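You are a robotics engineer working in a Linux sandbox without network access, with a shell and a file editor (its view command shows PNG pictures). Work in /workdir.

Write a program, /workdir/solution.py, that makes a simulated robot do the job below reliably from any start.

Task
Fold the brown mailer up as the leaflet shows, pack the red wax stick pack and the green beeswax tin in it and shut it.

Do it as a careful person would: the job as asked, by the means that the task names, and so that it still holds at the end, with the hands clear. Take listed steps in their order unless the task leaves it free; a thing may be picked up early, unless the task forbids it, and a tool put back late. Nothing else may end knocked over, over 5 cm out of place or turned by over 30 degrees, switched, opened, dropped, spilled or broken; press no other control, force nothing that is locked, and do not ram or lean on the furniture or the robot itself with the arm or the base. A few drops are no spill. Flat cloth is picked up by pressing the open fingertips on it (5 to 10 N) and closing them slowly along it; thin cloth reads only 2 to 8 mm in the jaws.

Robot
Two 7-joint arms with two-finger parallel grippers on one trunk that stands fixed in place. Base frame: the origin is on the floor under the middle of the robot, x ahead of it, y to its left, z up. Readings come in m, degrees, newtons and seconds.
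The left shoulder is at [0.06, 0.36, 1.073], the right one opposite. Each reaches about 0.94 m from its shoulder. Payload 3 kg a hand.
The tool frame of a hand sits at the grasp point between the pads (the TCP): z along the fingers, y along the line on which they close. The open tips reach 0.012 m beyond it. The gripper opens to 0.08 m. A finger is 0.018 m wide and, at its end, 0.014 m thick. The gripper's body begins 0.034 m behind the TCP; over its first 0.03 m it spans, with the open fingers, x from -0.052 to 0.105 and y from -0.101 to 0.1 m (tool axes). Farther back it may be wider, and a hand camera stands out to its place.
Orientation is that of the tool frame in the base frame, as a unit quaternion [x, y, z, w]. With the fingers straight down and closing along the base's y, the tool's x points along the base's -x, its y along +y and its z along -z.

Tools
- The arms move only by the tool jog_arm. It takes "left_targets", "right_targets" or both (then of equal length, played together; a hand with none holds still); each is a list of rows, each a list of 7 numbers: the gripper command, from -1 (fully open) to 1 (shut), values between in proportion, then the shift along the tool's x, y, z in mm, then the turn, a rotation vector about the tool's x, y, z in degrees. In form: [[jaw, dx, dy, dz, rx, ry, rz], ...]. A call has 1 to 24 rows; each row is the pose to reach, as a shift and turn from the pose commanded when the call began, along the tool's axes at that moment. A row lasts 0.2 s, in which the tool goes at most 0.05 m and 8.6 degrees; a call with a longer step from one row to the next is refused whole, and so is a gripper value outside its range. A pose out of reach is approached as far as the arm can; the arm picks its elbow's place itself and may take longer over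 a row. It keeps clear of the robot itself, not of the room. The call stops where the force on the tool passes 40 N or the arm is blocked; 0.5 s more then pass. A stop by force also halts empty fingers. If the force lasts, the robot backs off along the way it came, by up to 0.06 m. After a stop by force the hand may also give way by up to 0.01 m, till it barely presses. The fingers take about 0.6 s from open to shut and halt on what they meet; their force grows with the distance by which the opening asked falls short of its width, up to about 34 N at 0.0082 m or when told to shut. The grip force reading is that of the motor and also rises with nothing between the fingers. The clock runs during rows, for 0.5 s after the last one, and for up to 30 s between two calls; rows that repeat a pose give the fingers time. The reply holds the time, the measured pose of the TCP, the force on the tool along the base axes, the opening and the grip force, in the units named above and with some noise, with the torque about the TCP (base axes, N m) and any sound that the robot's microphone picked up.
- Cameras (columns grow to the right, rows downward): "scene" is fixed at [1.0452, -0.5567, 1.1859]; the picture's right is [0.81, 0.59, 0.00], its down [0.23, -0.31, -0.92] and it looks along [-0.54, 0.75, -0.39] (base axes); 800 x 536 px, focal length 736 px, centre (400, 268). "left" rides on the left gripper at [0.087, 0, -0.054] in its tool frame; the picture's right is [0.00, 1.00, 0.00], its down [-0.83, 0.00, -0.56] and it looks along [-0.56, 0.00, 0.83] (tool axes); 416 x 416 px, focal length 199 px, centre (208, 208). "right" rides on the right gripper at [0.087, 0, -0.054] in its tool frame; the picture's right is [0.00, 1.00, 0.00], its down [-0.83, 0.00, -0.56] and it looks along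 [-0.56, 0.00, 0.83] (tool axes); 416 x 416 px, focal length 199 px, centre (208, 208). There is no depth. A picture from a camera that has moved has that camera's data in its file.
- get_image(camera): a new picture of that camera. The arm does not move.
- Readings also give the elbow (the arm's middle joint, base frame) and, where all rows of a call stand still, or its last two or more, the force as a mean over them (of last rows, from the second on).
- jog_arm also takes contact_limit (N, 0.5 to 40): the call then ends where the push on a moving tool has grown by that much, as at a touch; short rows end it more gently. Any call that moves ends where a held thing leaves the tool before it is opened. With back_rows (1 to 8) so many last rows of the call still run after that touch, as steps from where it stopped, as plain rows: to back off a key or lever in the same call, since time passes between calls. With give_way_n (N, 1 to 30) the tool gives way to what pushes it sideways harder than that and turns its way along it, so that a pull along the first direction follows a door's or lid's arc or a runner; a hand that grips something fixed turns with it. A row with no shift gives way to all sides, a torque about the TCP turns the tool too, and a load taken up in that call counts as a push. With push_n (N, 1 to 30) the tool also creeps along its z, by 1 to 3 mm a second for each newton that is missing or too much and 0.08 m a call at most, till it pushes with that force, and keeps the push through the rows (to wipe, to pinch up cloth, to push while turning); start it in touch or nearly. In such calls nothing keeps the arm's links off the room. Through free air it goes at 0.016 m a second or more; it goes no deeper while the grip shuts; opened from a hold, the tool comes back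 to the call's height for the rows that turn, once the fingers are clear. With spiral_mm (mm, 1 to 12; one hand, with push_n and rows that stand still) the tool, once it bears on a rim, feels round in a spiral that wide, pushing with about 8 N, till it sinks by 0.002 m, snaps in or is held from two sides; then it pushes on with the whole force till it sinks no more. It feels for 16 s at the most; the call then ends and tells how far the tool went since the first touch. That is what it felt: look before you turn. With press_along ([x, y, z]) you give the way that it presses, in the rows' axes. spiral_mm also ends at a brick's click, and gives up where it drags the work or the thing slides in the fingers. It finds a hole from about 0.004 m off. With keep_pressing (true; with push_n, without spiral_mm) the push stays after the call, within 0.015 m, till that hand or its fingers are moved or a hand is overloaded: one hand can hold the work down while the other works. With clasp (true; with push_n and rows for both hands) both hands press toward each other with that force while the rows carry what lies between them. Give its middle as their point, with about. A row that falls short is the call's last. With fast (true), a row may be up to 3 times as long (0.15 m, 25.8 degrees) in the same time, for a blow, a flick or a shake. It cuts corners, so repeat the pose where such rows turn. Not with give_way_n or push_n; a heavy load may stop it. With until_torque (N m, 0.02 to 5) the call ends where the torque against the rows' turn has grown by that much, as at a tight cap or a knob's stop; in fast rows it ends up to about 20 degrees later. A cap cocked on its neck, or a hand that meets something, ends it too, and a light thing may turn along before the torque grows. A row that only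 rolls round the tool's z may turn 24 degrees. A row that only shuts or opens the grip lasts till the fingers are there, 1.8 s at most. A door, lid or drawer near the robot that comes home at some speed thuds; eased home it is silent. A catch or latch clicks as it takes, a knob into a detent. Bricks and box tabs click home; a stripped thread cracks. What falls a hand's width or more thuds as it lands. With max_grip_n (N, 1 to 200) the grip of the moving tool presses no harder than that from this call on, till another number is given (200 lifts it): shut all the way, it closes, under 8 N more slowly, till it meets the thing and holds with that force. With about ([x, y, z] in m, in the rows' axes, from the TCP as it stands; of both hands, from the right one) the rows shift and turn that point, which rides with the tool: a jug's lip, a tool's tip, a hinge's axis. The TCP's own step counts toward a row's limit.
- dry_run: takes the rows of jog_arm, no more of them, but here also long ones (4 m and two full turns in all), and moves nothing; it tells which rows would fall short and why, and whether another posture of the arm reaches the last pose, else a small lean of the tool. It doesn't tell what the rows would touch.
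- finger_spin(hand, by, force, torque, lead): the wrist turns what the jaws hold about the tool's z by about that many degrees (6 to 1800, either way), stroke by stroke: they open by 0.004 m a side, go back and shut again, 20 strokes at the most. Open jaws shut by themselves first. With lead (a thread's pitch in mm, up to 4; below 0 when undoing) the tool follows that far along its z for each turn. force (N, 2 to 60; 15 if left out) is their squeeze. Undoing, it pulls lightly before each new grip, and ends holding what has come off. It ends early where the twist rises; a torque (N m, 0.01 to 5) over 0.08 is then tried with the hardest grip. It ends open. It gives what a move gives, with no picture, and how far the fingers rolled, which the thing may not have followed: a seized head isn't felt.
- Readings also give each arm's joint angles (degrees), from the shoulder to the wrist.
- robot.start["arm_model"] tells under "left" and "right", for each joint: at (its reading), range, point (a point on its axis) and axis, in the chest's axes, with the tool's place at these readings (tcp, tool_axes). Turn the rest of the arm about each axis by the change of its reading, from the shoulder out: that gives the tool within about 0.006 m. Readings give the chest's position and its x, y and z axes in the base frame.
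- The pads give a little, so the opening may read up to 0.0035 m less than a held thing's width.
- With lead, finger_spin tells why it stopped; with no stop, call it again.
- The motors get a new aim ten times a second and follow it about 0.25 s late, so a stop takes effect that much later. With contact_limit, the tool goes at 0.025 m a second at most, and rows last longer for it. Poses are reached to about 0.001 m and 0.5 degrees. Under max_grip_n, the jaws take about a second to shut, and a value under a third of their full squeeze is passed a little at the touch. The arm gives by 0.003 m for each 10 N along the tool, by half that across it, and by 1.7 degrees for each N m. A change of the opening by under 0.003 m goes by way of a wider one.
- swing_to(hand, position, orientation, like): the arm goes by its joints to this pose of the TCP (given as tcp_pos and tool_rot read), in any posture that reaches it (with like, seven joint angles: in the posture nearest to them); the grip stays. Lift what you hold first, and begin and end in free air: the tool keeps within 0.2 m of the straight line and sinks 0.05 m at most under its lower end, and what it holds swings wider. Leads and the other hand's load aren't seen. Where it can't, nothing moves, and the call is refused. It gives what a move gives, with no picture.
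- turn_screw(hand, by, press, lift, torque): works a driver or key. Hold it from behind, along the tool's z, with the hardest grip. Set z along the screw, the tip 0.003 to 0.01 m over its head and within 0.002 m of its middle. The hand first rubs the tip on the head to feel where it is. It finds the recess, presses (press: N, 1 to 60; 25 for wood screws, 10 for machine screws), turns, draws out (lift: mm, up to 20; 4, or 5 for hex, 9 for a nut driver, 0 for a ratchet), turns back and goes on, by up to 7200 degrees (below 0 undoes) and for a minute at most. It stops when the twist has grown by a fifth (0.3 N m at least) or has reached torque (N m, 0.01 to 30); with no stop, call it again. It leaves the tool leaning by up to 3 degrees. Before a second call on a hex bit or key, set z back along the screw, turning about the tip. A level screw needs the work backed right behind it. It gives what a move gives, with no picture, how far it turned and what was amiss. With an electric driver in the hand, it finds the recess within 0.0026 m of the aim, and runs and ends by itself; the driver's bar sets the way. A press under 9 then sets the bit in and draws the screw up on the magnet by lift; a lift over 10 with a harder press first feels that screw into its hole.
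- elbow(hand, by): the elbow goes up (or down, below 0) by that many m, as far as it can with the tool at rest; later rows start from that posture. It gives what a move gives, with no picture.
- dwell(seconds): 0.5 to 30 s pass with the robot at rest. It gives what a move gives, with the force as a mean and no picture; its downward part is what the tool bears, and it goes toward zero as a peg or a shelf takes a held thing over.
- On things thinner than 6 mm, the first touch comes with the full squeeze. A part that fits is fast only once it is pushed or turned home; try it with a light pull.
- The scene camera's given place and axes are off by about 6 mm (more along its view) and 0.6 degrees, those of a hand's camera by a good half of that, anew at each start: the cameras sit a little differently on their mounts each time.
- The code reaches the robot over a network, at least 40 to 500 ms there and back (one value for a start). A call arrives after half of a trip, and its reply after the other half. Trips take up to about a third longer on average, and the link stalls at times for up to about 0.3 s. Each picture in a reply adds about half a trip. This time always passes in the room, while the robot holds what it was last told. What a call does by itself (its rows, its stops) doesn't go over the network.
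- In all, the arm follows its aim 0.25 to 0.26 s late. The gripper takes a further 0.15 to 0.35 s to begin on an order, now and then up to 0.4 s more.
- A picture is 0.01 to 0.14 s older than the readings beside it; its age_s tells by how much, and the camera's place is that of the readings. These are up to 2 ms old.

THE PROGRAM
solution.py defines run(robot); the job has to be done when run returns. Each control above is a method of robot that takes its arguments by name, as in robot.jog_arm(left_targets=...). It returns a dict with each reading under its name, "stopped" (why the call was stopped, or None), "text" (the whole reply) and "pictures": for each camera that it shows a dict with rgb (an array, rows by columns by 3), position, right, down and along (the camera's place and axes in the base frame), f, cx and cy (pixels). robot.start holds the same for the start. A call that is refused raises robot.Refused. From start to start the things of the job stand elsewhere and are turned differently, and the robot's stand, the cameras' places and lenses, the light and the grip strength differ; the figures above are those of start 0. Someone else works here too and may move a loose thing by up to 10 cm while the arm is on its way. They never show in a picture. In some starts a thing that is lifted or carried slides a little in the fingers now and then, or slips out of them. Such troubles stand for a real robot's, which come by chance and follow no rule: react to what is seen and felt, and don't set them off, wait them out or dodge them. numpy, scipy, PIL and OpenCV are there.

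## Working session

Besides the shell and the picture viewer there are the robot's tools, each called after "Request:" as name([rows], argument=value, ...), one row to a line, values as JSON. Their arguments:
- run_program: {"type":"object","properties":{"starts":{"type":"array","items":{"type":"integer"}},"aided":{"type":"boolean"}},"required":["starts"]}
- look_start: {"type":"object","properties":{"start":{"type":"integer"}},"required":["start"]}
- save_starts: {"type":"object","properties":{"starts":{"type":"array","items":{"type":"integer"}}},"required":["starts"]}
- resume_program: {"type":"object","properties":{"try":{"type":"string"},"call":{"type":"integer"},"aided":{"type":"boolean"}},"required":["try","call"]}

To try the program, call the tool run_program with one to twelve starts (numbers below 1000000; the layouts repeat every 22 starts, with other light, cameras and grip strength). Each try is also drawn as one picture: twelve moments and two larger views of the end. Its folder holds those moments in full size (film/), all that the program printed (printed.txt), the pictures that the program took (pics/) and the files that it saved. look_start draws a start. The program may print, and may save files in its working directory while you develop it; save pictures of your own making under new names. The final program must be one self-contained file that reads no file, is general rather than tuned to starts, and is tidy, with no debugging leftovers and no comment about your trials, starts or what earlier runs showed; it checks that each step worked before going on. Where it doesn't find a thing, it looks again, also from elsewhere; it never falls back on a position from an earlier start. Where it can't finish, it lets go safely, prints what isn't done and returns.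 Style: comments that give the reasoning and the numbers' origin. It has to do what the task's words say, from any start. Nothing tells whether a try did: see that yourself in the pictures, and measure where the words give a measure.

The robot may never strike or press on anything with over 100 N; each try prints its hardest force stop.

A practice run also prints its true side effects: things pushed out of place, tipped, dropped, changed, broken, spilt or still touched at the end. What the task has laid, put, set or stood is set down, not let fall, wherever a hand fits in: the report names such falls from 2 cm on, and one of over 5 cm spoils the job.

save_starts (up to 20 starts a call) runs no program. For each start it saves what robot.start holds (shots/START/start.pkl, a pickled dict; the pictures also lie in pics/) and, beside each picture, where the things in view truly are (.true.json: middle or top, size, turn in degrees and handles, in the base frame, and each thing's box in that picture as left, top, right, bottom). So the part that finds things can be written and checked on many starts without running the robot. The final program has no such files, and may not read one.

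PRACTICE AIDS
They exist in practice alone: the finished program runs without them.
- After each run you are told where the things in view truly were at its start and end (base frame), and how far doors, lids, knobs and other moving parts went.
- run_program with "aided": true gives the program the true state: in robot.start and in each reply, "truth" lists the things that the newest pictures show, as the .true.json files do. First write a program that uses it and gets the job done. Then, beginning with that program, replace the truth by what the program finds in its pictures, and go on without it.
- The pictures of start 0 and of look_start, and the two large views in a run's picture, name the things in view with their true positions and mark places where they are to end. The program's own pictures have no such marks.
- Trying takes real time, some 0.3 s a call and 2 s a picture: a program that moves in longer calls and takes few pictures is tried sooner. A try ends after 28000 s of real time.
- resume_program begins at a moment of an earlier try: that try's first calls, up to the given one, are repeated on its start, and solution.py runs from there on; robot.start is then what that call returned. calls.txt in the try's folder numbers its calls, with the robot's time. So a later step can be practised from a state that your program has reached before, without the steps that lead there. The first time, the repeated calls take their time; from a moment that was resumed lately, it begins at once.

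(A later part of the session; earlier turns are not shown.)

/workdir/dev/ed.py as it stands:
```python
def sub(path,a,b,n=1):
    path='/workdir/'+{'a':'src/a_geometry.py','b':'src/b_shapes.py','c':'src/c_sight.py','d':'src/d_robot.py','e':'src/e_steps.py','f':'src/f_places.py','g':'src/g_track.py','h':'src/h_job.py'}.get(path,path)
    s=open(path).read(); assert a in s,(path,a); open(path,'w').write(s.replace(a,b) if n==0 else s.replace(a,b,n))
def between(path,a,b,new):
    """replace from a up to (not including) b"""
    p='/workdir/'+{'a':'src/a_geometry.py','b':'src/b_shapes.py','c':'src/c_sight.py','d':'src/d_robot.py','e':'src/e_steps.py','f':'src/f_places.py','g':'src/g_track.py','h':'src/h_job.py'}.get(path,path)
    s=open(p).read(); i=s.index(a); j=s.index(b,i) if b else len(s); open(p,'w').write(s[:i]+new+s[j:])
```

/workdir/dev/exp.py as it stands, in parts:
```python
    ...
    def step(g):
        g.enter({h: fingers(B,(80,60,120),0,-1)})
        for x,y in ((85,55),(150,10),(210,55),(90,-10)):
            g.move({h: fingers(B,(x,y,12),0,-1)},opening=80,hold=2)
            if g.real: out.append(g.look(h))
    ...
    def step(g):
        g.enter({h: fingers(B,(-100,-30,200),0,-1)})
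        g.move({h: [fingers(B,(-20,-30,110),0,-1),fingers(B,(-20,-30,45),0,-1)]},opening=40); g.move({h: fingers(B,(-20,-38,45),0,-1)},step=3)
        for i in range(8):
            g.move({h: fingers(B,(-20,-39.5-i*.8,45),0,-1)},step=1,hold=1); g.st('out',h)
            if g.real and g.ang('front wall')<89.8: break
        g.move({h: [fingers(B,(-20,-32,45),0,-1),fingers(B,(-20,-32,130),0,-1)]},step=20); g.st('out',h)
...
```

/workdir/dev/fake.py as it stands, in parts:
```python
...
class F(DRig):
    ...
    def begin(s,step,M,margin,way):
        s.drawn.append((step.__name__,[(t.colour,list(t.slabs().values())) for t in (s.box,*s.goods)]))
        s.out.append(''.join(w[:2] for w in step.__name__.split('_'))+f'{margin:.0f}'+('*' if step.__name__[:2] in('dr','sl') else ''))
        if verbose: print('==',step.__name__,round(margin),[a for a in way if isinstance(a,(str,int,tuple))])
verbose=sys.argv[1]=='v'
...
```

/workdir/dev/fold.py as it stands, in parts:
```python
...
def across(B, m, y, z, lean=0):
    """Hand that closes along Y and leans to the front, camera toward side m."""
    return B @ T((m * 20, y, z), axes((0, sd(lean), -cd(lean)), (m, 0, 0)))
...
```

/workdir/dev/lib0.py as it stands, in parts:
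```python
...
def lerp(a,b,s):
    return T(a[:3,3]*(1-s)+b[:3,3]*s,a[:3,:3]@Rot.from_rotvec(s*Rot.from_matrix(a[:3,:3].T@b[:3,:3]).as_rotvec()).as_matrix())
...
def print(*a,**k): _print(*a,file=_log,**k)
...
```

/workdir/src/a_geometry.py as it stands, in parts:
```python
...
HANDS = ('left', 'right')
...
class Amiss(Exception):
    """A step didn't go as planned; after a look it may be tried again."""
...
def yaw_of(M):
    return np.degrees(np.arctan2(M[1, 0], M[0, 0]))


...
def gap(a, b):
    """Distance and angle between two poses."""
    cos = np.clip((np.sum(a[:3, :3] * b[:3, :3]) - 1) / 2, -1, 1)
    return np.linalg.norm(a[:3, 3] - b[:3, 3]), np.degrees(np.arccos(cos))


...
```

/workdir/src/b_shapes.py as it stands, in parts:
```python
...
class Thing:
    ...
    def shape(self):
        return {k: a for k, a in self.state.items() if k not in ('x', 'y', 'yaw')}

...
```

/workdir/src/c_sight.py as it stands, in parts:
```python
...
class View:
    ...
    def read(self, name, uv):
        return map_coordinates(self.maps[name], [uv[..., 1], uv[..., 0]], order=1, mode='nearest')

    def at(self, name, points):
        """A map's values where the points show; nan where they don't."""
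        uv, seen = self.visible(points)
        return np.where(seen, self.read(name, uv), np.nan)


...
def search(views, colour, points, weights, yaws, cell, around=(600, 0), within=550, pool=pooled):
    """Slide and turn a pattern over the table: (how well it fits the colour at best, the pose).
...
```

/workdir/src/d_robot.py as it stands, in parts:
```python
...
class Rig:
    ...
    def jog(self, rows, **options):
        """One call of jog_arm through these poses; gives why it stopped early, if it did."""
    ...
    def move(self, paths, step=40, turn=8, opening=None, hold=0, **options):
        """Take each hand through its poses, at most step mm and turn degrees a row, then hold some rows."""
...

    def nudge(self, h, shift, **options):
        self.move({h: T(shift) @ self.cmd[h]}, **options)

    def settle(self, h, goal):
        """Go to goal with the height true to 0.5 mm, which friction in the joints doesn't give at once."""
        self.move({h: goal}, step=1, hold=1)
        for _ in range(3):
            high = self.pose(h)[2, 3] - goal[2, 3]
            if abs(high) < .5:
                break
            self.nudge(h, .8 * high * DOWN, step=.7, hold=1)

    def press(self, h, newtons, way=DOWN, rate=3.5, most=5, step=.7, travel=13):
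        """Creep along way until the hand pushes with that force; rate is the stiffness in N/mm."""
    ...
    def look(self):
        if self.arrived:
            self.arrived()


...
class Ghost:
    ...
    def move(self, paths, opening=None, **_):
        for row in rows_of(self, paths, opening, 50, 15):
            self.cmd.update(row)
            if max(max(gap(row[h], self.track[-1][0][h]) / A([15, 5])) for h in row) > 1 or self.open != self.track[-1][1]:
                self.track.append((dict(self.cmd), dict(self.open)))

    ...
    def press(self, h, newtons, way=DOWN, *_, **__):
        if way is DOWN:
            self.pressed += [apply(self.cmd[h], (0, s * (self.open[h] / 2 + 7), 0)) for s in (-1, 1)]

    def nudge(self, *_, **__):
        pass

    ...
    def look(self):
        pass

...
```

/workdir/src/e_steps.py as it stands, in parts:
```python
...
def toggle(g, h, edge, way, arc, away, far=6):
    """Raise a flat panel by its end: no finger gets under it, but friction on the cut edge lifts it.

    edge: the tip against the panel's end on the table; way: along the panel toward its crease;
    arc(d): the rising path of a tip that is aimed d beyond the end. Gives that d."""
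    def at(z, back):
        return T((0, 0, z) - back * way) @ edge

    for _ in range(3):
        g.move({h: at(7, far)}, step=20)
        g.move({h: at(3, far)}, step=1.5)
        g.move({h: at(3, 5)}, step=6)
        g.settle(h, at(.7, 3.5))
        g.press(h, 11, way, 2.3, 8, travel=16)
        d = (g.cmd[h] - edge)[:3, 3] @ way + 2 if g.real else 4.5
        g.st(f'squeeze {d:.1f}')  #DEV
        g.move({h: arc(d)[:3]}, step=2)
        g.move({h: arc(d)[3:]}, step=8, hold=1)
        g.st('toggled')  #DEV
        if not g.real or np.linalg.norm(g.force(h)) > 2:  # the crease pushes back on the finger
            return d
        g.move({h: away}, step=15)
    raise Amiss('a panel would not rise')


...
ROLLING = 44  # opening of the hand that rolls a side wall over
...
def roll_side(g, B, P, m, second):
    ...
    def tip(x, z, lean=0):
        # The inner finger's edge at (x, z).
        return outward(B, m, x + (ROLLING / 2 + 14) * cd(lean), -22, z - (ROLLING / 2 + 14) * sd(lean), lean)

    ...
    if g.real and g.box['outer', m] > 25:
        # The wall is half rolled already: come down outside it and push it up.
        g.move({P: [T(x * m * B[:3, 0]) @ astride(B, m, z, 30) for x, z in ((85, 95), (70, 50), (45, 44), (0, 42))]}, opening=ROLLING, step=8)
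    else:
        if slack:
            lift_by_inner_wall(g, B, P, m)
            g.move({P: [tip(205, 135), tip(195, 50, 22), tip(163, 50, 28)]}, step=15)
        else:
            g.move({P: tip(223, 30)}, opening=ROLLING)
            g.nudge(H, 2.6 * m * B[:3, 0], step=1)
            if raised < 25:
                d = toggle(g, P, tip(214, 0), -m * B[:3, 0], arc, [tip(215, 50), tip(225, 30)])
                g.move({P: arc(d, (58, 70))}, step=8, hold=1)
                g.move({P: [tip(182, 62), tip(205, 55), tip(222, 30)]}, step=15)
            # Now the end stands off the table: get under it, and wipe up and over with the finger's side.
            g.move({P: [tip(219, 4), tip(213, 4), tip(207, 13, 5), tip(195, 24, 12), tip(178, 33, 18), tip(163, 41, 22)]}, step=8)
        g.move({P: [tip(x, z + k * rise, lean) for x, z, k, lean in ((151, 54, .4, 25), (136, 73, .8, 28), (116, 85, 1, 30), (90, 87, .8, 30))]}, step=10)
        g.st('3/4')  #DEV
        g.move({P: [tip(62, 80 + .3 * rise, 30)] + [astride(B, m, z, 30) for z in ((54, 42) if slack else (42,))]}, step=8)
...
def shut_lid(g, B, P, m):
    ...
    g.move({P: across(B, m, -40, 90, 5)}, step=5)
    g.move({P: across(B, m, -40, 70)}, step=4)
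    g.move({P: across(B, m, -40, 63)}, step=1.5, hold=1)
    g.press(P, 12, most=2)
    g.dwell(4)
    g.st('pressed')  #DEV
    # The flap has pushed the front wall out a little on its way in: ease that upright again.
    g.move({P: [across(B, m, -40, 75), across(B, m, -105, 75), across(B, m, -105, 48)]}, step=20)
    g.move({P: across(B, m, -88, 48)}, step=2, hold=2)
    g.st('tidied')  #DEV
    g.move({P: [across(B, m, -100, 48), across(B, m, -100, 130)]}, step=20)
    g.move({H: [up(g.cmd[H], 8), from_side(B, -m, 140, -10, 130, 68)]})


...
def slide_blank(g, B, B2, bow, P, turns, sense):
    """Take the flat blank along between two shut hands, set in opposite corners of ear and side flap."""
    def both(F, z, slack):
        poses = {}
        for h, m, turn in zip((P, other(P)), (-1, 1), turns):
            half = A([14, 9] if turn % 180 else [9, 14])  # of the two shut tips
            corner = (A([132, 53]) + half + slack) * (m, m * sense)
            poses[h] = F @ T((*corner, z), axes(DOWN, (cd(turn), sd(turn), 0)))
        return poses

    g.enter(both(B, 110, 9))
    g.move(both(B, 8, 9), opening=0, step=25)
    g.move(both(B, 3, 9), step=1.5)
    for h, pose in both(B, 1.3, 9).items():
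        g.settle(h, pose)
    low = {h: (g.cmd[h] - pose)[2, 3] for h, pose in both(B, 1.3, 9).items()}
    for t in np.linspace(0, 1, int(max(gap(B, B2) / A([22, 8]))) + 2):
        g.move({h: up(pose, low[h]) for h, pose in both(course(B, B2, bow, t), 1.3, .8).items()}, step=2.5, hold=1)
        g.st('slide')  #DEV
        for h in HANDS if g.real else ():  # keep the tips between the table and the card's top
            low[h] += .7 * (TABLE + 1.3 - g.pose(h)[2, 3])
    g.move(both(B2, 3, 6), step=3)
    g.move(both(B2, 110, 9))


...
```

```bash
cd /workdir/runs; for f in 07[5-9]_*/log.txt 08*/log.txt; do grep -H -B1 -A1 "limit at" $f | cut -c1-190; done | head -70; sed -n 200,222p 086_start64/log.txt | cut -c1-200; sed -n 266,290p 086_start61/log.txt | cut -c1-200
```

```text
077_start10/log.txt-  routes [('left', 85, 0, 0), ('right', 75, 0, 0)]
077_start10/log.txt:  [71] STOP stopped in row 7 (right hand): limit at 40 N 
077_start10/log.txt-[76] 155s squeeze 14.5 l(0.9,98,7.2|-6,3,24) r(-0.5,-52,0.3|-0,-11,4) F=101 box(-0,9,0) t1
077_start11/log.txt-[59] 127s caged l(-147,63,0.7|1,-2,1) r(147,-63,0.9|-0,-0,1)  box(0,0,0)
077_start11/log.txt:  [60] STOP stopped in row 23 (right hand): limit at 40 N 
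077_start11/log.txt:  [62] STOP stopped in row 22 (right hand): limit at 40 N 
077_start11/log.txt-TROUBLE a hand met something
077_start13/log.txt-[54] 124s caged l(-148,63,1.1|-0,0,0) r(146,-63,0.8|-2,0,-0)  box(0,0,0)
077_start13/log.txt:  [55] STOP stopped in row 7 (right hand): limit at 40 N 
077_start13/log.txt-[59] 144s slid l(-257,117,1.5|-3,-0,0) r(60,117,0.3|3,-1,0)  box(-98,117,23)
--
077_start13/log.txt-  routes [('left', 55, 70, 140), ('right', 36, 70, 0)]
077_start13/log.txt:  [393] STOP stopped in row 4 (left hand): limit at 40 N 
077_start13/log.txt:  [395] STOP stopped in row 1 (left hand): limit at 40 N 
077_start13/log.txt-TROUBLE a hand met something
--
077_start13/log.txt-  routes [('left', 64, 140, 140), ('right', 72, 70, 0)]
077_start13/log.txt:  [407] STOP stopped in row 4 (left hand): limit at 40 N 
077_start13/log.txt:  [409] STOP stopped in row 1 (left hand): limit at 40 N 
077_start13/log.txt-TROUBLE a hand met something
--
077_start13/log.txt-  routes [('left', 64, 140, 140), ('right', 50, 0, 0)]
077_start13/log.txt:  [421] STOP stopped in row 4 (left hand): limit at 40 N 
077_start13/log.txt:  [423] STOP stopped in row 1 (left hand): limit at 40 N 
077_start13/log.txt-TROUBLE a hand met something
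--
077_start13/log.txt-  routes [('left', 64, 140, 140), ('right', 80, 0, 0)]
077_start13/log.txt:  [435] STOP stopped in row 4 (left hand): limit at 40 N 
077_start13/log.txt:  [437] STOP stopped in row 1 (left hand): limit at 40 N 
077_start13/log.txt-TROUBLE a hand met something
--
077_start13/log.txt-  routes [('left', 64, 140, 140), ('right', 78, 0, 0)]
077_start13/log.txt:  [446] STOP stopped in row 4 (left hand): limit at 53 N 
077_start13/log.txt:  [448] STOP stopped in row 1 (left hand): limit at 40 N 
077_start13/log.txt-TROUBLE a hand met something
077_start15/log.txt-  routes [('left', 36, 0, 70), ('right', 58, 140, 70)]
077_start15/log.txt:  [328] STOP stopped in row 4 (left hand): limit at 40 N 
077_start15/log.txt-[332] 562s squeeze 5.7 l(-250,-22,0.5|-10,-1,1) r(159,0.3,5.6|6,-6,27)  box(0,0,0)
077_start2/log.txt-[31] 78s squeeze 4.9 l(1.6,6.9,5.9|-5,3,21) r(0.1,-122,0.9|-1,-12,2)  box(1,-0,0)
077_start2/log.txt:  [32] STOP stopped in row 3 (left hand): limit at 40 N 
077_start2/log.txt-[35] 85s toggled l(2.3,8.0,5.7|-4,8,24) r(0.9,-110,34|-2,-18,6) F=33 box(2,1,0)
077_start3/log.txt-  routes [('right', 85, 0, 0), ('left', 76, 0, 0)]
077_start3/log.txt:  [61] STOP stopped in row 4 (left hand): limit at 42 N 
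077_start3/log.txt:  [64] STOP stopped in row 1 (left hand): limit at 40 N 
077_start3/log.txt-[66] 119s grip 1.4 l(-0.4,-0.4,6.9|0,-0,0)  box(199,-100,-53)
078_start16/log.txt-[30] 82s squeeze 6.7 l(0.3,8.1,5.9|-6,5,22) r(-0.3,-121,1.2|1,-16,4)  box(0,-0,-0)
078_start16/log.txt:  [31] STOP stopped in row 3 (left hand): limit at 40 N 
078_start16/log.txt-[34] 90s toggled l(1.1,9.5,5.8|-4,5,23) r(0.6,-108,33|3,-15,5) F=31 box(0,4,-0)
078_start5/log.txt-  <3> see brown q0.96,455 err(0.6,-0.8,-0.1)
078_start5/log.txt:  [30] STOP stopped in row 5 (left hand): limit at 40 N 
078_start5/log.txt-[33] 93s squeeze 6.9 l(2.6,8.2,5.9|-0,3,17) r(-0.1,-119,0.3|-1,-13,6)  box(1,2,0)
078_start8/log.txt-  <3> see brown q0.88,421 err(2.0,0.6,-0.3)
078_start8/log.txt:  [21] STOP stopped in row 5 (left hand): limit at 40 N 
078_start8/log.txt-[32] 81s squeeze 5.7 l(1.8,7.8,5.7|-6,4,21) r(-0.7,-122,1.1|-1,-12,3)  box(0,-0,0)
080_start9/log.txt-[68] 794s 3/4 l(-122,-21,78|1,-1,0) r(160,0.8,5.9|-1,-5,22) low=56 liw=76 box(-1,-0,0)
080_start9/log.txt:  [69] STOP stopped in row 5 (left hand): limit at 40 N 
080_start9/log.txt-[71] 800s level l(-73,-22,54|-1,-0,2) r(161,1.2,5.7|2,-8,28) low=81 liw=102 box(4,1,0)
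081_start0/log.txt-  [411] STOP stopped in row 3 (right hand): the held thing left the tool; the commanded pose is now the measured one
081_start0/log.txt:  [412] STOP stopped in row 3 (right hand): limit at 40 N 
081_start0/log.txt-  [413] STOP stopped in row 2 (right hand): the held thing left the tool; the commanded pose is now the measured one
--
081_start0/log.txt-[436] 748s level l(-130,-21,61|-4,0,21) r(72,-22,54|2,-1,-1) row=89 box(1,1,-1)
081_start0/log.txt:  [438] STOP stopped in row 8 (right hand): limit at 45 N 
081_start0/log.txt:  [439] STOP stopped in row 14 (right hand): limit at 43 N 
081_start0/log.txt-TROUBLE a hand met something
--
081_start0/log.txt-[461] 792s level l(-130,-21,61|-4,-2,23) r(73,-22,54|2,-1,0) row=89 rwt=33 box(1,1,0)
081_start0/log.txt:  [463] STOP stopped in row 8 (right hand): limit at 47 N 
081_start0/log.txt:  [464] STOP stopped in row 14 (right hand): limit at 42 N 
081_start0/log.txt-TROUBLE a hand met something
  <44> see brown q0.98,355 err(0.7,0.4,0.4)
  <45> see red q0.92,93 err(1.2,1.3,-0.3)
[457] == pick_up m17 ['right', 0] [ 529. -367.  108.] real 2257
  routes [('left', 57, 70, 0), ('right', 56, 0, 70)]
  <46> see red q0.99,131 err(0.2,-0.6,-0.2)
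  <47> see red q1.00,129 err(-0.2,-0.2,-0.2)
[472] 940s grip 43.5 r(8.1,-0.0,6.1|0,0,0) lwt=80 liw=99 box(296,-177,142)
  [473] STOP stopped in row 5 (right hand): the held thing left the tool; the commanded pose is now the measured one
TROUBLE stopped in row 5 (right hand): the held thing left the tool; the commanded pose is now the measured one
  <48> see brown q0.92,269 err(2.3,0.9,0.3)
  <49> see red q0.99,131 err(0.1,-0.4,0.5)
  <50> see red q0.99,131 err(0.2,-0.4,0.5)
[486] == pick_up m17 ['right', 180] [ 525. -361.  104.] real 2318
  routes [('right', 56, 0, 0)]
  <51> see red q0.99,131 err(0.8,-0.7,0.2)
  <52> see red q0.98,130 moved err(0.7,-0.2,0.4)
TROUBLE the wax stick pack is not where it was
  <53> see brown q0.91,276 err(2.3,0.9,0.3)
  <54> see red q0.99,131 err(0.9,-0.3,0.4)
  <55> see red q1.00,132 err(0.8,-0.3,0.4)
[503] == pick_up m17 ['right', 180] [ 512. -298.  104.] real 2357
  routes [('right', 51, 70, 0)]
  <56> see red q1.00,132 err(1.2,-0.8,0.4)
[626] 1085s pinched l(-48,48,108|-0,-0,1) r(41,-50,63|1,-3,23) B=91 llw=172 lwt=92 box(-1,2,0)
  <61> see brown q0.95,442 err(0.3,0.1,0.2) llw100/100
[632] 1091s after l(-131,30,130|0,-0,-0) r(41,-51,123|1,0,-1) llw=100 box(-1,2,0)
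[632] CHECKPOINT 14
[632] == shut_lid m50 ['left', -1] [584. -58. -70.] real 2578
  routes [('right', 40, 70, 140), ('left', 42, 140, 0)]
  <62> see brown q0.97,364 err(0.0,-0.6,0.2)
[645] 1117s on rim l(-20,89,217|0,-0,3) r(83,-9.7,72|-0,-2,23)  box(-0,1,-0)
[646] 1121s 40 l(-20,56,212|-4,-2,15) r(83,-9.7,72|1,0,22) lid=10 T=6 box(-0,1,-0)
[648] 1125s closed l(-20,41,153|0,-1,2) r(83,-9.7,72|1,-1,23) B=87 lid=4 T=108 liw=88 box(-0,1,-0)
  [654] STOP stopped in row 2 (left hand): the held thing left the tool; the commanded pose is now the measured one
  [655] STOP stopped in row 6 (left hand): the held thing left the tool; the commanded pose is now the measured one
[657] 1139s 68 l(-20,-27,85|3,-2,2) r(82,-8.1,72|0,-1,23) B=91 lid=68 T=101 lwt=90 box(0,5,-0)
[666] 1156s pressed l(-20,-40,61|-2,-2,10) r(82,-7.8,72|-0,-0,23) lid=92 T=88 box(0,5,-0)
[668] 1161s tidied l(-20,-89,48|1,-1,0) r(82,-7.8,72|-0,-0,23)  box(0,5,-0)
  <63> see brown q1.00,328 err(-0.8,-0.6,-0.2) lid90/91 T90/88
[673] 1164s after l(-20,-99,130|-1,0,0) r(140,-10,130|-1,0,-0)  box(1,4,-0)
  routes [('left', 46, 0, 0), ('right', 71, 0, 0)]
[678] 1173s END  box(1,4,-0)
real 2749 cpu 150
```

View /workdir/runs/086_start61/film.png

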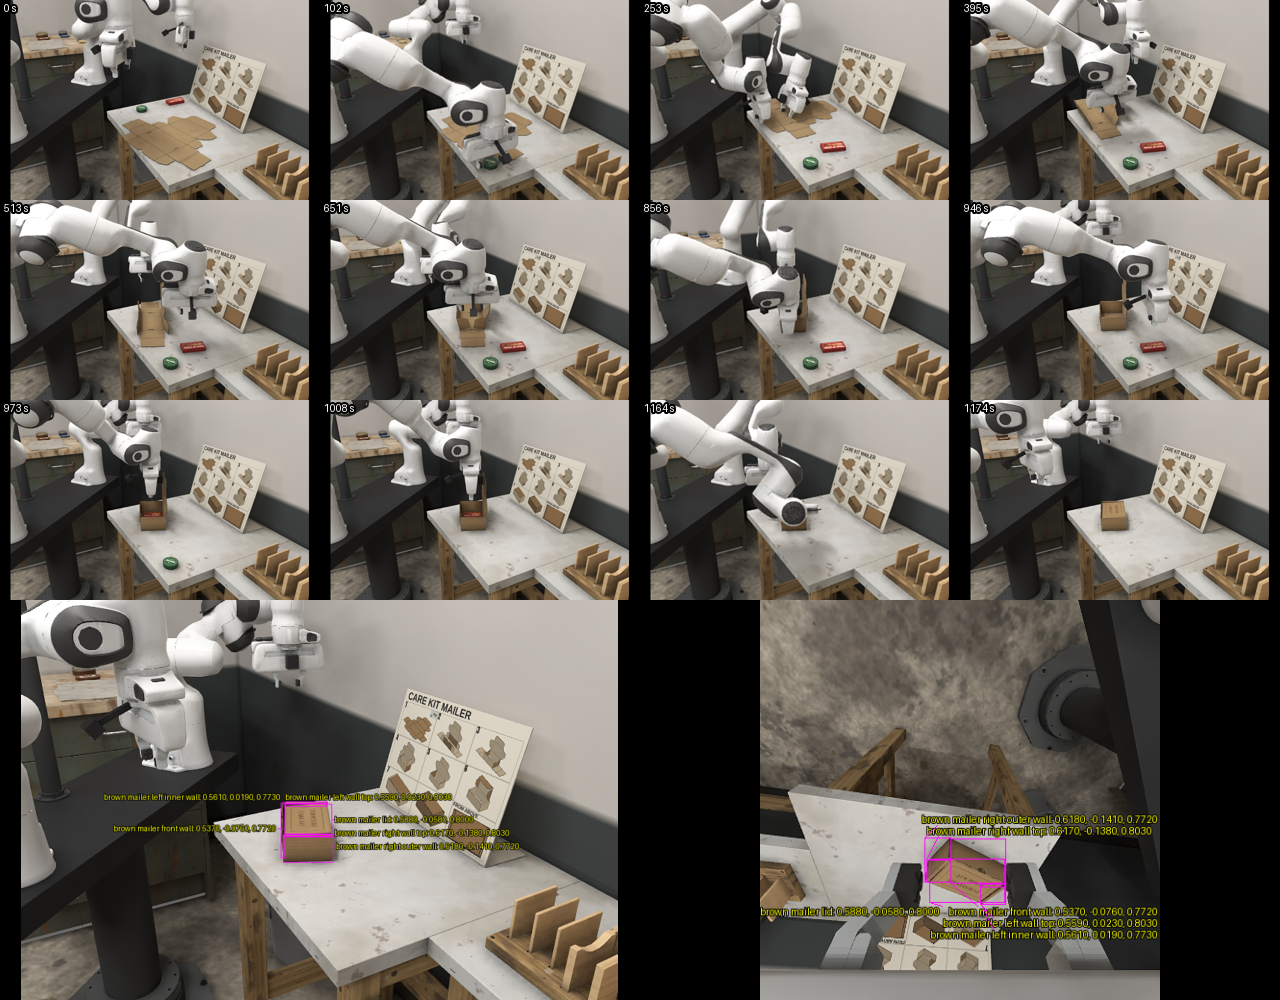

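```bash
cd /workdir/dev; cp -r ../src /tmp/src_bak_1200; python3 - <<'E'
from ed import *
between('d',"            row = re.search(r'row (\\d+)', stopped)","    def nudge(self, h, shift",'''            row = re.search(r'row (\\d+)', stopped)
            good = int(row[1]) - 1 if row else len(batch) - 1
            if 'passed its limit' in stopped:  # a brief jolt, as when a finger sticks and slips
                jolts += 2 if any(h + ' hand' in stopped for h in paths) else 1
            elif 'left the tool' in stopped and self.held is None:  # only card that was leaning on a finger
                good = min(good + 1, len(batch))
            else:
                raise Amiss(stopped)
            done += good
            if jolts > 3 or not self.regain(before | (batch[good - 1] if good else {})):
                raise self.obstructed()

    def obstructed(self):
        self.berth = 8
        return Amiss('a hand met something')

    def regain(self, poses):
        """A stop takes the pressure off both hands: bring them back gently."""
        def lack():
            return max(gap(self.cmd[h], poses[h])[0] for h in HANDS)

        for _ in range(4):
            n = min(24, int(lack() / 1.5) + 2)
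            stopped = self.jog({h: [lerp(self.cmd[h], poses[h], (k + 1) / n) for k in range(n)] for h in HANDS})
            if not stopped or 'left the tool' not in stopped:
                return not stopped
        return lack() < 8

    def feel_down(self, paths):
        """Come down near the table by touch: a good may have been put there since the last look."""
        try:
            self.move(paths, step=5, contact_limit=10)
        except Amiss:
            raise self.obstructed() from None

''')
sub('e',"        g.move({h: at(7, far)}, step=20)\n","        g.move({h: at(7, far)}, step=20)\n")
sub('e',"""            g.move({P: tip(223, 30)}, opening=ROLLING)
""","""            g.move({P: tip(223, 30)}, opening=ROLLING)
            g.feel_down({P: tip(221, 10)})
""")
sub('e',"""    g.move(both(B, 8, 9), opening=0, step=25)
""","""    g.move(both(B, 26, 9), opening=0, step=25)
    g.feel_down(both(B, 8, 9))
""")
sub('e',"""    g.move({P: across(B, m, -88, 48)}, step=2, hold=2)
""","""    g.move({P: across(B, m, -89, 48)}, step=2, hold=2)
    with contextlib.suppress(Amiss):
        g.press(P, 3.5, B[:3, 1], 2, 1.5, travel=5)
""")
sub('d',"""    def settle(self, h, goal):
        self.move({h: goal})
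""","""    feel_down = move

    def settle(self, h, goal):
        self.move({h: goal})
""")
E
grep -h tidied ../runs/086*/log.txt ../runs/081*/log.txt | cut -c1-120; sed -n 212,262p ../src/d_robot.py
```

```text
[583] 1019s tidied l(-82,-9.2,72|-1,-2,20) r(20,-89,49|0,-5,3) F=89 box(-1,0,-0)
[656] 1326s tidied l(-82,-9.2,72|-0,0,20) r(21,-89,49|0,-5,2) F=90 box(1,0,-0)
[619] 1056s tidied l(-83,-8.4,72|0,0,25) r(21,-88,47|0,-1,1) F=89 box(-1,2,-0)
[600] 1039s tidied l(-81,-9.5,72|0,1,19) r(19,-90,48|-1,-3,0) F=89 box(0,-0,-0)
[638] 1277s tidied l(-20,-90,48|-1,-5,1) r(83,-9.2,72|0,0,22) F=90 box(-0,-0,-0)
[549] 1024s tidied l(-83,-9.6,72|1,0,23) r(21,-90,49|2,-5,3) F=90 box(-1,-1,-0)
[533] 969s tidied l(-20,-90,49|-0,-5,3) r(83,-8.7,72|0,1,20) F=90 box(-0,-1,-0)
[563] 969s tidied l(-84,-8.7,72|0,-0,20) r(20,-90,48|2,-4,3) F=89 box(-2,0,0)
[629] 1108s tidied l(-82,-8.9,72|-0,-0,21) r(20,-90,48|1,-4,1) F=89 box(0,0,-0)
[668] 1161s tidied l(-20,-89,48|1,-1,0) r(82,-7.8,72|-0,-0,23)  box(0,5,-0)
[640] 1222s tidied l(-83,-8.9,72|0,-0,20) r(20,-89,48|1,-4,3) F=89 box(-2,-0,0)
[583] 1004s tidied l(-82,-9.4,72|-0,1,22) r(20,-89,48|-0,-2,-0) F=90 box(-0,0,-0)
[563] 1049s tidied l(-82,-9.2,72|0,-0,18) r(21,-89,48|-1,-3,0) F=89 box(-0,1,-0)
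[555] 1029s tidied l(-82,-8.3,72|0,-1,17) r(20,-90,49|2,-4,1) F=89 box(-0,-0,-0)
[577] 1018s tidied l(-83,-8.8,70|-2,-1,21) r(20,-89,48|2,-3,1) F=89 box(2,-0,-0)
[614] 1055s tidied l(-20,-88,48|-0,-3,1) r(83,-8.7,72|-0,-0,19) F=90 box(-0,0,-0)
[589] 1005s tidied l(-84,-8.9,70|-1,0,15) r(20,-90,48|1,-5,1) F=90 box(1,-0,-0)
[647] 1166s tidied l(-82,-8.7,72|-1,0,19) r(21,-90,48|1,-4,1) F=89 box(-0,0,0)
[543] 1116s tidied l(-82,-9.4,72|-0,-0,22) r(20,-90,48|0,-4,1) F=89 box(-1,-0,0)
[577] 1099s tidied l(-82,-9.4,72|-0,-0,2) r(20,-87,47|0,-1,1) F=86 box(1,5,-0)
            stopped = self.jog({h: [row[h] for row in batch] for h in paths}, **options)
            if not stopped:
                done += len(batch)
                continue
            row = re.search(r'row (\d+)', stopped)
            good = int(row[1]) - 1 if row else len(batch) - 1
            if 'passed its limit' in stopped:  # a brief jolt, as when a finger sticks and slips
                jolts += 2 if any(h + ' hand' in stopped for h in paths) else 1
            elif 'left the tool' in stopped and self.held is None:  # only card that was leaning on a finger
                good = min(good + 1, len(batch))
            else:
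                raise Amiss(stopped)
            done += good
            if jolts > 3 or not self.regain(before | (batch[good - 1] if good else {})):
                raise self.obstructed()

    def obstructed(self):
        self.berth = 8
        return Amiss('a hand met something')

    def regain(self, poses):
        """A stop takes the pressure off both hands: bring them back gently."""
        def lack():
            return max(gap(self.cmd[h], poses[h])[0] for h in HANDS)

        for _ in range(4):
            n = min(24, int(lack() / 1.5) + 2)
            stopped = self.jog({h: [lerp(self.cmd[h], poses[h], (k + 1) / n) for k in range(n)] for h in HANDS})
            if not stopped or 'left the tool' not in stopped:
                return not stopped
        return lack() < 8

    def feel_down(self, paths):
        """Come down near the table by touch: a good may have been put there since the last look."""
        try:
            self.move(paths, step=5, contact_limit=10)
        except Amiss:
            raise self.obstructed() from None

    def nudge(self, h, shift, **options):
        self.move({h: T(shift) @ self.cmd[h]}, **options)

    def settle(self, h, goal):
        """Go to goal with the height true to 0.5 mm, which friction in the joints doesn't give at once."""
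        self.move({h: goal}, step=1, hold=1)
        for _ in range(3):
            high = self.pose(h)[2, 3] - goal[2, 3]
            if abs(high) < .5:
                break
            self.nudge(h, .8 * high * DOWN, step=.7, hold=1)
```

```bash
cd /workdir/dev; export OMP_NUM_THREADS=1 OPENBLAS_NUM_THREADS=1; (NOISE=1 python3 fake.py v 20 > /tmp/n20.txt 2>&1; cp /tmp/plan20.png /tmp/pa.png; NOISE=1 python3 fake.py v 21 > /tmp/n21a.txt 2>&1; cp /tmp/plan21.png /tmp/pb.png) & (NOISE=3 python3 fake.py v 21 > /tmp/n21b.txt 2>&1; cp /tmp/plan21.png /tmp/pc.png; NOISE=2 python3 fake.py v 14 > /tmp/n14.txt 2>&1; cp /tmp/plan14.png /tmp/pd.png); wait; python3 -c "
import cv2,numpy as np
im=[cv2.resize(cv2.imread(f'/tmp/p{c}.png'),None,fx=1.7,fy=1.7) for c in 'abcd']
cv2.imwrite('/workdir/pics/v.png',np.vstack([np.hstack(im[:2]),np.hstack(im[2:])]))"; for f in n20 n21a n21b n14; do echo "--- $f"; grep -v "routes\|spot\|^Trouble" /tmp/$f.txt | uniq -c | cut -c1-150 | tail -22; done
```

```text
--- n20
      1    here [ 598.  -69. -128.] [29]
      1    here [ 598.  -69. -128.] [2, -99, -99]
      1    here [ 515.  -30. -130.] [7, -99, -99, 7, 7, 7, 7, -99]
      1    here [ 605.  -30. -110.] [14, 14, 50]
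      1 == start_front 29 ['left']
      1 == set_aside 23 ['right', 0, 32, 88]
      1    aside green now 22 then 16 apart 344 edge 112
      1 == drag_by_front 17 ['right', 1, 70]
      1 == start_back 22 ['left']
      1 == raise_back 26 ['right', -1, 1]
      1 == crease_back 41 ['right', -1]
      1 == drag_by_front 22 ['right', 1, 70]
      1 == crease_front 43 ['left', -1]
      1 == fold_ear 19 ['right', 1, 1]
      1 == fold_ear 12 ['right', 1, -1]
      1 == fold_ear 22 ['left', -1, 1]
      1 == fold_ear 22 ['left', -1, -1]
      1 == square_walls 50 ['left', -1]
      1 == roll_side 30 ['left', -1, False]
      1 == roll_side 27 ['right', 1, True]
     10 TROUBLE the wax stick pack is out of reach
      1 20 red[ 62. -69.] 1 1 stfr29 seas23 g(22,16,344,112) drbyfr17* stba22 raba26 crba41 drbyfr22* crfr43 foea19 foea12 foea22 foea22 sqwa50 rosi30
--- n21a
      1    here [ 349. -148.  -90.] [-99]
      1    here [500.  45. -45.] [30, -99, -99]
      1    here [470. -15. -45.] [3, -99, 3, -99, 3, 3, -99, -4]
      1    here [470. -15. -45.] [3, -99, 3, -99]
      1    here [470. -15. -45.] [3, -99]
      1    here [485.   0. -95.] [-99, 21]
      1    here [575. -30. -85.] [21, 27, 30, 30]
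      1    here [575. -30. -85.] [-99, 14, 50]
      1 == slide_blank 11 ['left', (270, 0), 1]
      1 == set_aside 43 ['right', 0, 0, 43]
      1    aside green now 24 then 20 apart 272 edge 88
      1 == set_aside 12 ['right', 180, 0, 30]
      1    aside red now 15 then 0 apart 377 edge 16
      7 TROUBLE the mailer is out of reach
      1 21 red[-46. -87.] 1 1 slbl11* seas43 g(24,20,272,88) seas12 r(15,0,377,16) Stop('there is no room to work on the mailer') [[500.0, 45.0, -45.0
--- n21b
      1    here [ 349. -148.  -90.] [-99]
      1    here [515.  60. -50.] [19, -99, -99]
      1    here [455. -15. -50.] [-99, -99, -99, -99, -99, -99, -99, -3]
      1    here [455. -15. -50.] [-99, -99, -99, -99]
      1    here [455. -15. -50.] [-99, -99]
      1    here [ 515.    0. -105.] [-99, 19]
      1    here [575. -30. -85.] [21, 27, 30, 30]
      1    here [575. -30. -85.] [-99, 14, 50]
      1 == set_aside 30 ['right', 0, 0, 30]
      1    aside red now 20 then 20 apart 426 edge 56
      1 == set_aside 45 ['right', 0, 0, 30]
      1    aside green now 51 then 21 apart 53 edge 96
      8 TROUBLE the mailer is out of reach
      1 21 red[-70.  62.] 1 1 seas30 r(20,20,426,56) seas45 g(51,21,53,96) Stop('there is no room to work on the mailer') [[515.0, 60.0, -50.0], [455.
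--- n14
      1    here [ 485.   15. -130.] [-99, -99, -99, -99, -99, -99, -99, -99]
      1    here [545. -30. -85.] [14, 14, 48]
      1 == start_front 15 ['left']
      1 == set_aside 23 ['right', 0, 0, 30]
      1    aside green now 21 then 21 apart 353 edge 64
      1 == drag_by_front 24 ['left', -1, 70]
      1 == start_back 27 ['left']
      1 == raise_back 26 ['right', -1, 1]
      1 == crease_back 40 ['right', -1]
      1 == set_aside 22 ['left', 0, 0, 16]
      1    aside red now 22 then 22 apart 299 edge 99
      1 == drag_by_front 22 ['right', 1, 70]
      1 == crease_front 22 ['right', 1]
      1 == fold_ear 18 ['right', 1, 1]
      1 == fold_ear 14 ['right', 1, -1]
      1 == fold_ear 20 ['left', -1, 1]
      1 == fold_ear 12 ['left', -1, -1]
      1 == square_walls 32 ['left', -1]
      1 == roll_side 30 ['left', -1, False]
      1 == roll_side 28 ['right', 1, True]
     10 == drag_by_side 22 ['left', -1]
      1 14 red[93. 26.] 1 1 stfr15 seas23 g(21,21,353,64) drbyfr24* stba27 raba26 crba40 seas22 r(22,22,299,99) drbyfr22* crfr22 foea18 foea14 foea20 
```

View /workdir/pics/v.png

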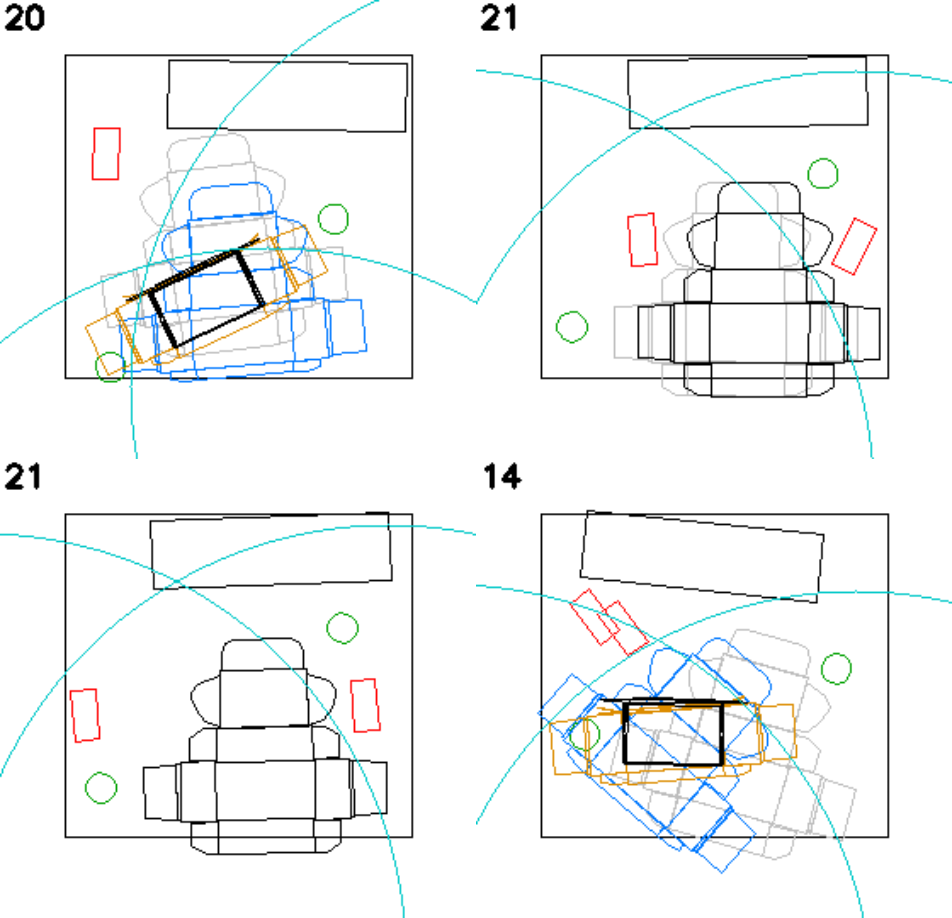

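```bash
cd /workdir/dev; export OMP_NUM_THREADS=1 OPENBLAS_NUM_THREADS=1; grep -v "routes\|^Trouble" /tmp/n21b.txt | cut -c1-120 | head -60; python3 - <<'E'
s=open('fake.py').read()
s=s.replace("if verbose: print('==',step.__name__,round(margin),[a for a in way if isinstance(a,(str,int,tuple))])","if verbose: print('==',step.__name__,round(margin),[a if isinstance(a,(str,int,tuple)) else A([*a[:2,3],yaw_of(a)]).round() for a in (M,*way) if isinstance(a,(str,int,tuple)) or np.shape(a)==(4,4)])")
open('fake.py','w').write(s)
E
NOISE=2 python3 fake.py v 14 2>&1 | grep "==" | tail -12
```

```text
   here [ 349. -148.  -90.] [-99]
   spot (515, 60, -50) 0.6 [29]
   here [515.  60. -50.] [19, -99, -99]
   spot (455, -15, -50) 0.4 [23, 23, 41]
   here [455. -15. -50.] [-99, -99, -99, -99, -99, -99, -99, -3]
   spot (515, -15, -105) 1.1 [23, 10, -99]
   spot (485, -30, -95) 1.4 [14, 11, -99]
   spot (470, -75, -90) 1.6 [3, 9, -99]
   spot (455, -30, -85) 1.7 [8, 13, -99]
   spot (470, -15, -105) 1.6 [14, -4, -99]
   spot (440, -75, -80) 1.9 [-99]
   spot (455, -120, -90) 1.8 [-13, 2, -99]
   spot (425, -30, -75) 2.1 [-1, 7, -99]
   spot (440, -15, -95) 1.9 [3, -2, -99]
   spot (425, -60, -90) 2.1 [-6, -14, -99]
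   spot (440, -60, -100) 2.0 [6, -99]
   spot (410, -75, -70) 2.4 [-99]
   spot (410, -30, -65) 2.4 [-99]
   spot (410, 15, -65) 2.5 [-99]
   here [455. -15. -50.] [-99, -99, -99, -99]
   spot (515, 0, -105) 1.1 [25, 13, -99]
   spot (485, -30, -95) 1.4 [14, 11, -99]
   spot (470, -75, -90) 1.6 [3, 9, -99]
   spot (455, -30, -85) 1.7 [8, 13, -99]
   spot (455, 15, -90) 1.7 [-1, 11, -99]
   spot (470, 0, -105) 1.6 [16, -2, -99]
   spot (455, -120, -85) 1.8 [-99]
   spot (440, -75, -80) 1.9 [-99]
   spot (425, -30, -75) 2.1 [-1, 7, -99]
   spot (440, -30, -95) 1.9 [1, -5, -99]
   spot (425, -120, -75) 2.2 [-99]
   spot (440, -105, -95) 2.0 [-1, -99]
   spot (410, -75, -70) 2.4 [-99]
   spot (410, -30, -65) 2.4 [-99]
   here [455. -15. -50.] [-99, -99]
   spot (515, 0, -105) 1.1 [25, 13]
   spot (560, 0, -115) 1.0 [32, 10]
   spot (515, -45, -105) 1.2 [24, 7]
   spot (560, -45, -115) 1.2 [26, 6]
   spot (485, -30, -95) 1.4 [14, 11]
   spot (515, -90, -105) 1.3 [22, 5]
   here [ 515.    0. -105.] [-99, 19]
   spot (575, -30, -85) 0.2 [22, 26]
   here [575. -30. -85.] [21, 27, 30, 30]
   here [575. -30. -85.] [-99, 14, 50]
   spot (560, 30, -95) 0.0 [14, 14, 50]
== set_aside 30 ['right', 0, 0, 30]
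   aside red now 20 then 20 apart 426 edge 56
== set_aside 45 ['right', 0, 0, 30]
   aside green now 51 then 21 apart 53 edge 96
TROUBLE the mailer is out of reach
TROUBLE the mailer is out of reach
TROUBLE the mailer is out of reach
TROUBLE the mailer is out of reach
TROUBLE the mailer is out of reach
TROUBLE the mailer is out of reach
TROUBLE the mailer is out of reach
TROUBLE the mailer is out of reach
21 red[-70.  62.] 1 1 seas30 r(20,20,426,56) seas45 g(51,21,53,96) Stop('there is no room to work on the mailer') [[515.
== roll_side 30 [array([545., -30., -85.]), 'left', -1, False]
== roll_side 28 [array([546., -45., -85.]), 'right', 1, True]
== drag_by_side 22 [array([545., -30., -85.]), array([ 585.,  -30., -105.]), 'left', -1]
== drag_by_side 22 [array([ 585.,  -30., -105.]), array([553., -30., -89.]), 'left', -1]
== drag_by_side 22 [array([553., -30., -89.]), array([ 593.,  -30., -109.]), 'left', -1]
== drag_by_side 22 [array([ 593.,  -30., -109.]), array([555., -30., -90.]), 'left', -1]
== drag_by_side 22 [array([555., -30., -90.]), array([ 595.,  -30., -110.]), 'left', -1]
== drag_by_side 22 [array([ 595.,  -30., -110.]), array([555., -30., -90.]), 'left', -1]
== drag_by_side 22 [array([555., -30., -90.]), array([ 595.,  -30., -110.]), 'left', -1]
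== drag_by_side 22 [array([ 595.,  -30., -110.]), array([555., -30., -90.]), 'left', -1]
== drag_by_side 22 [array([555., -30., -90.]), array([ 595.,  -30., -110.]), 'left', -1]
== drag_by_side 22 [array([ 595.,  -30., -110.]), array([555., -30., -90.]), 'left', -1]
```

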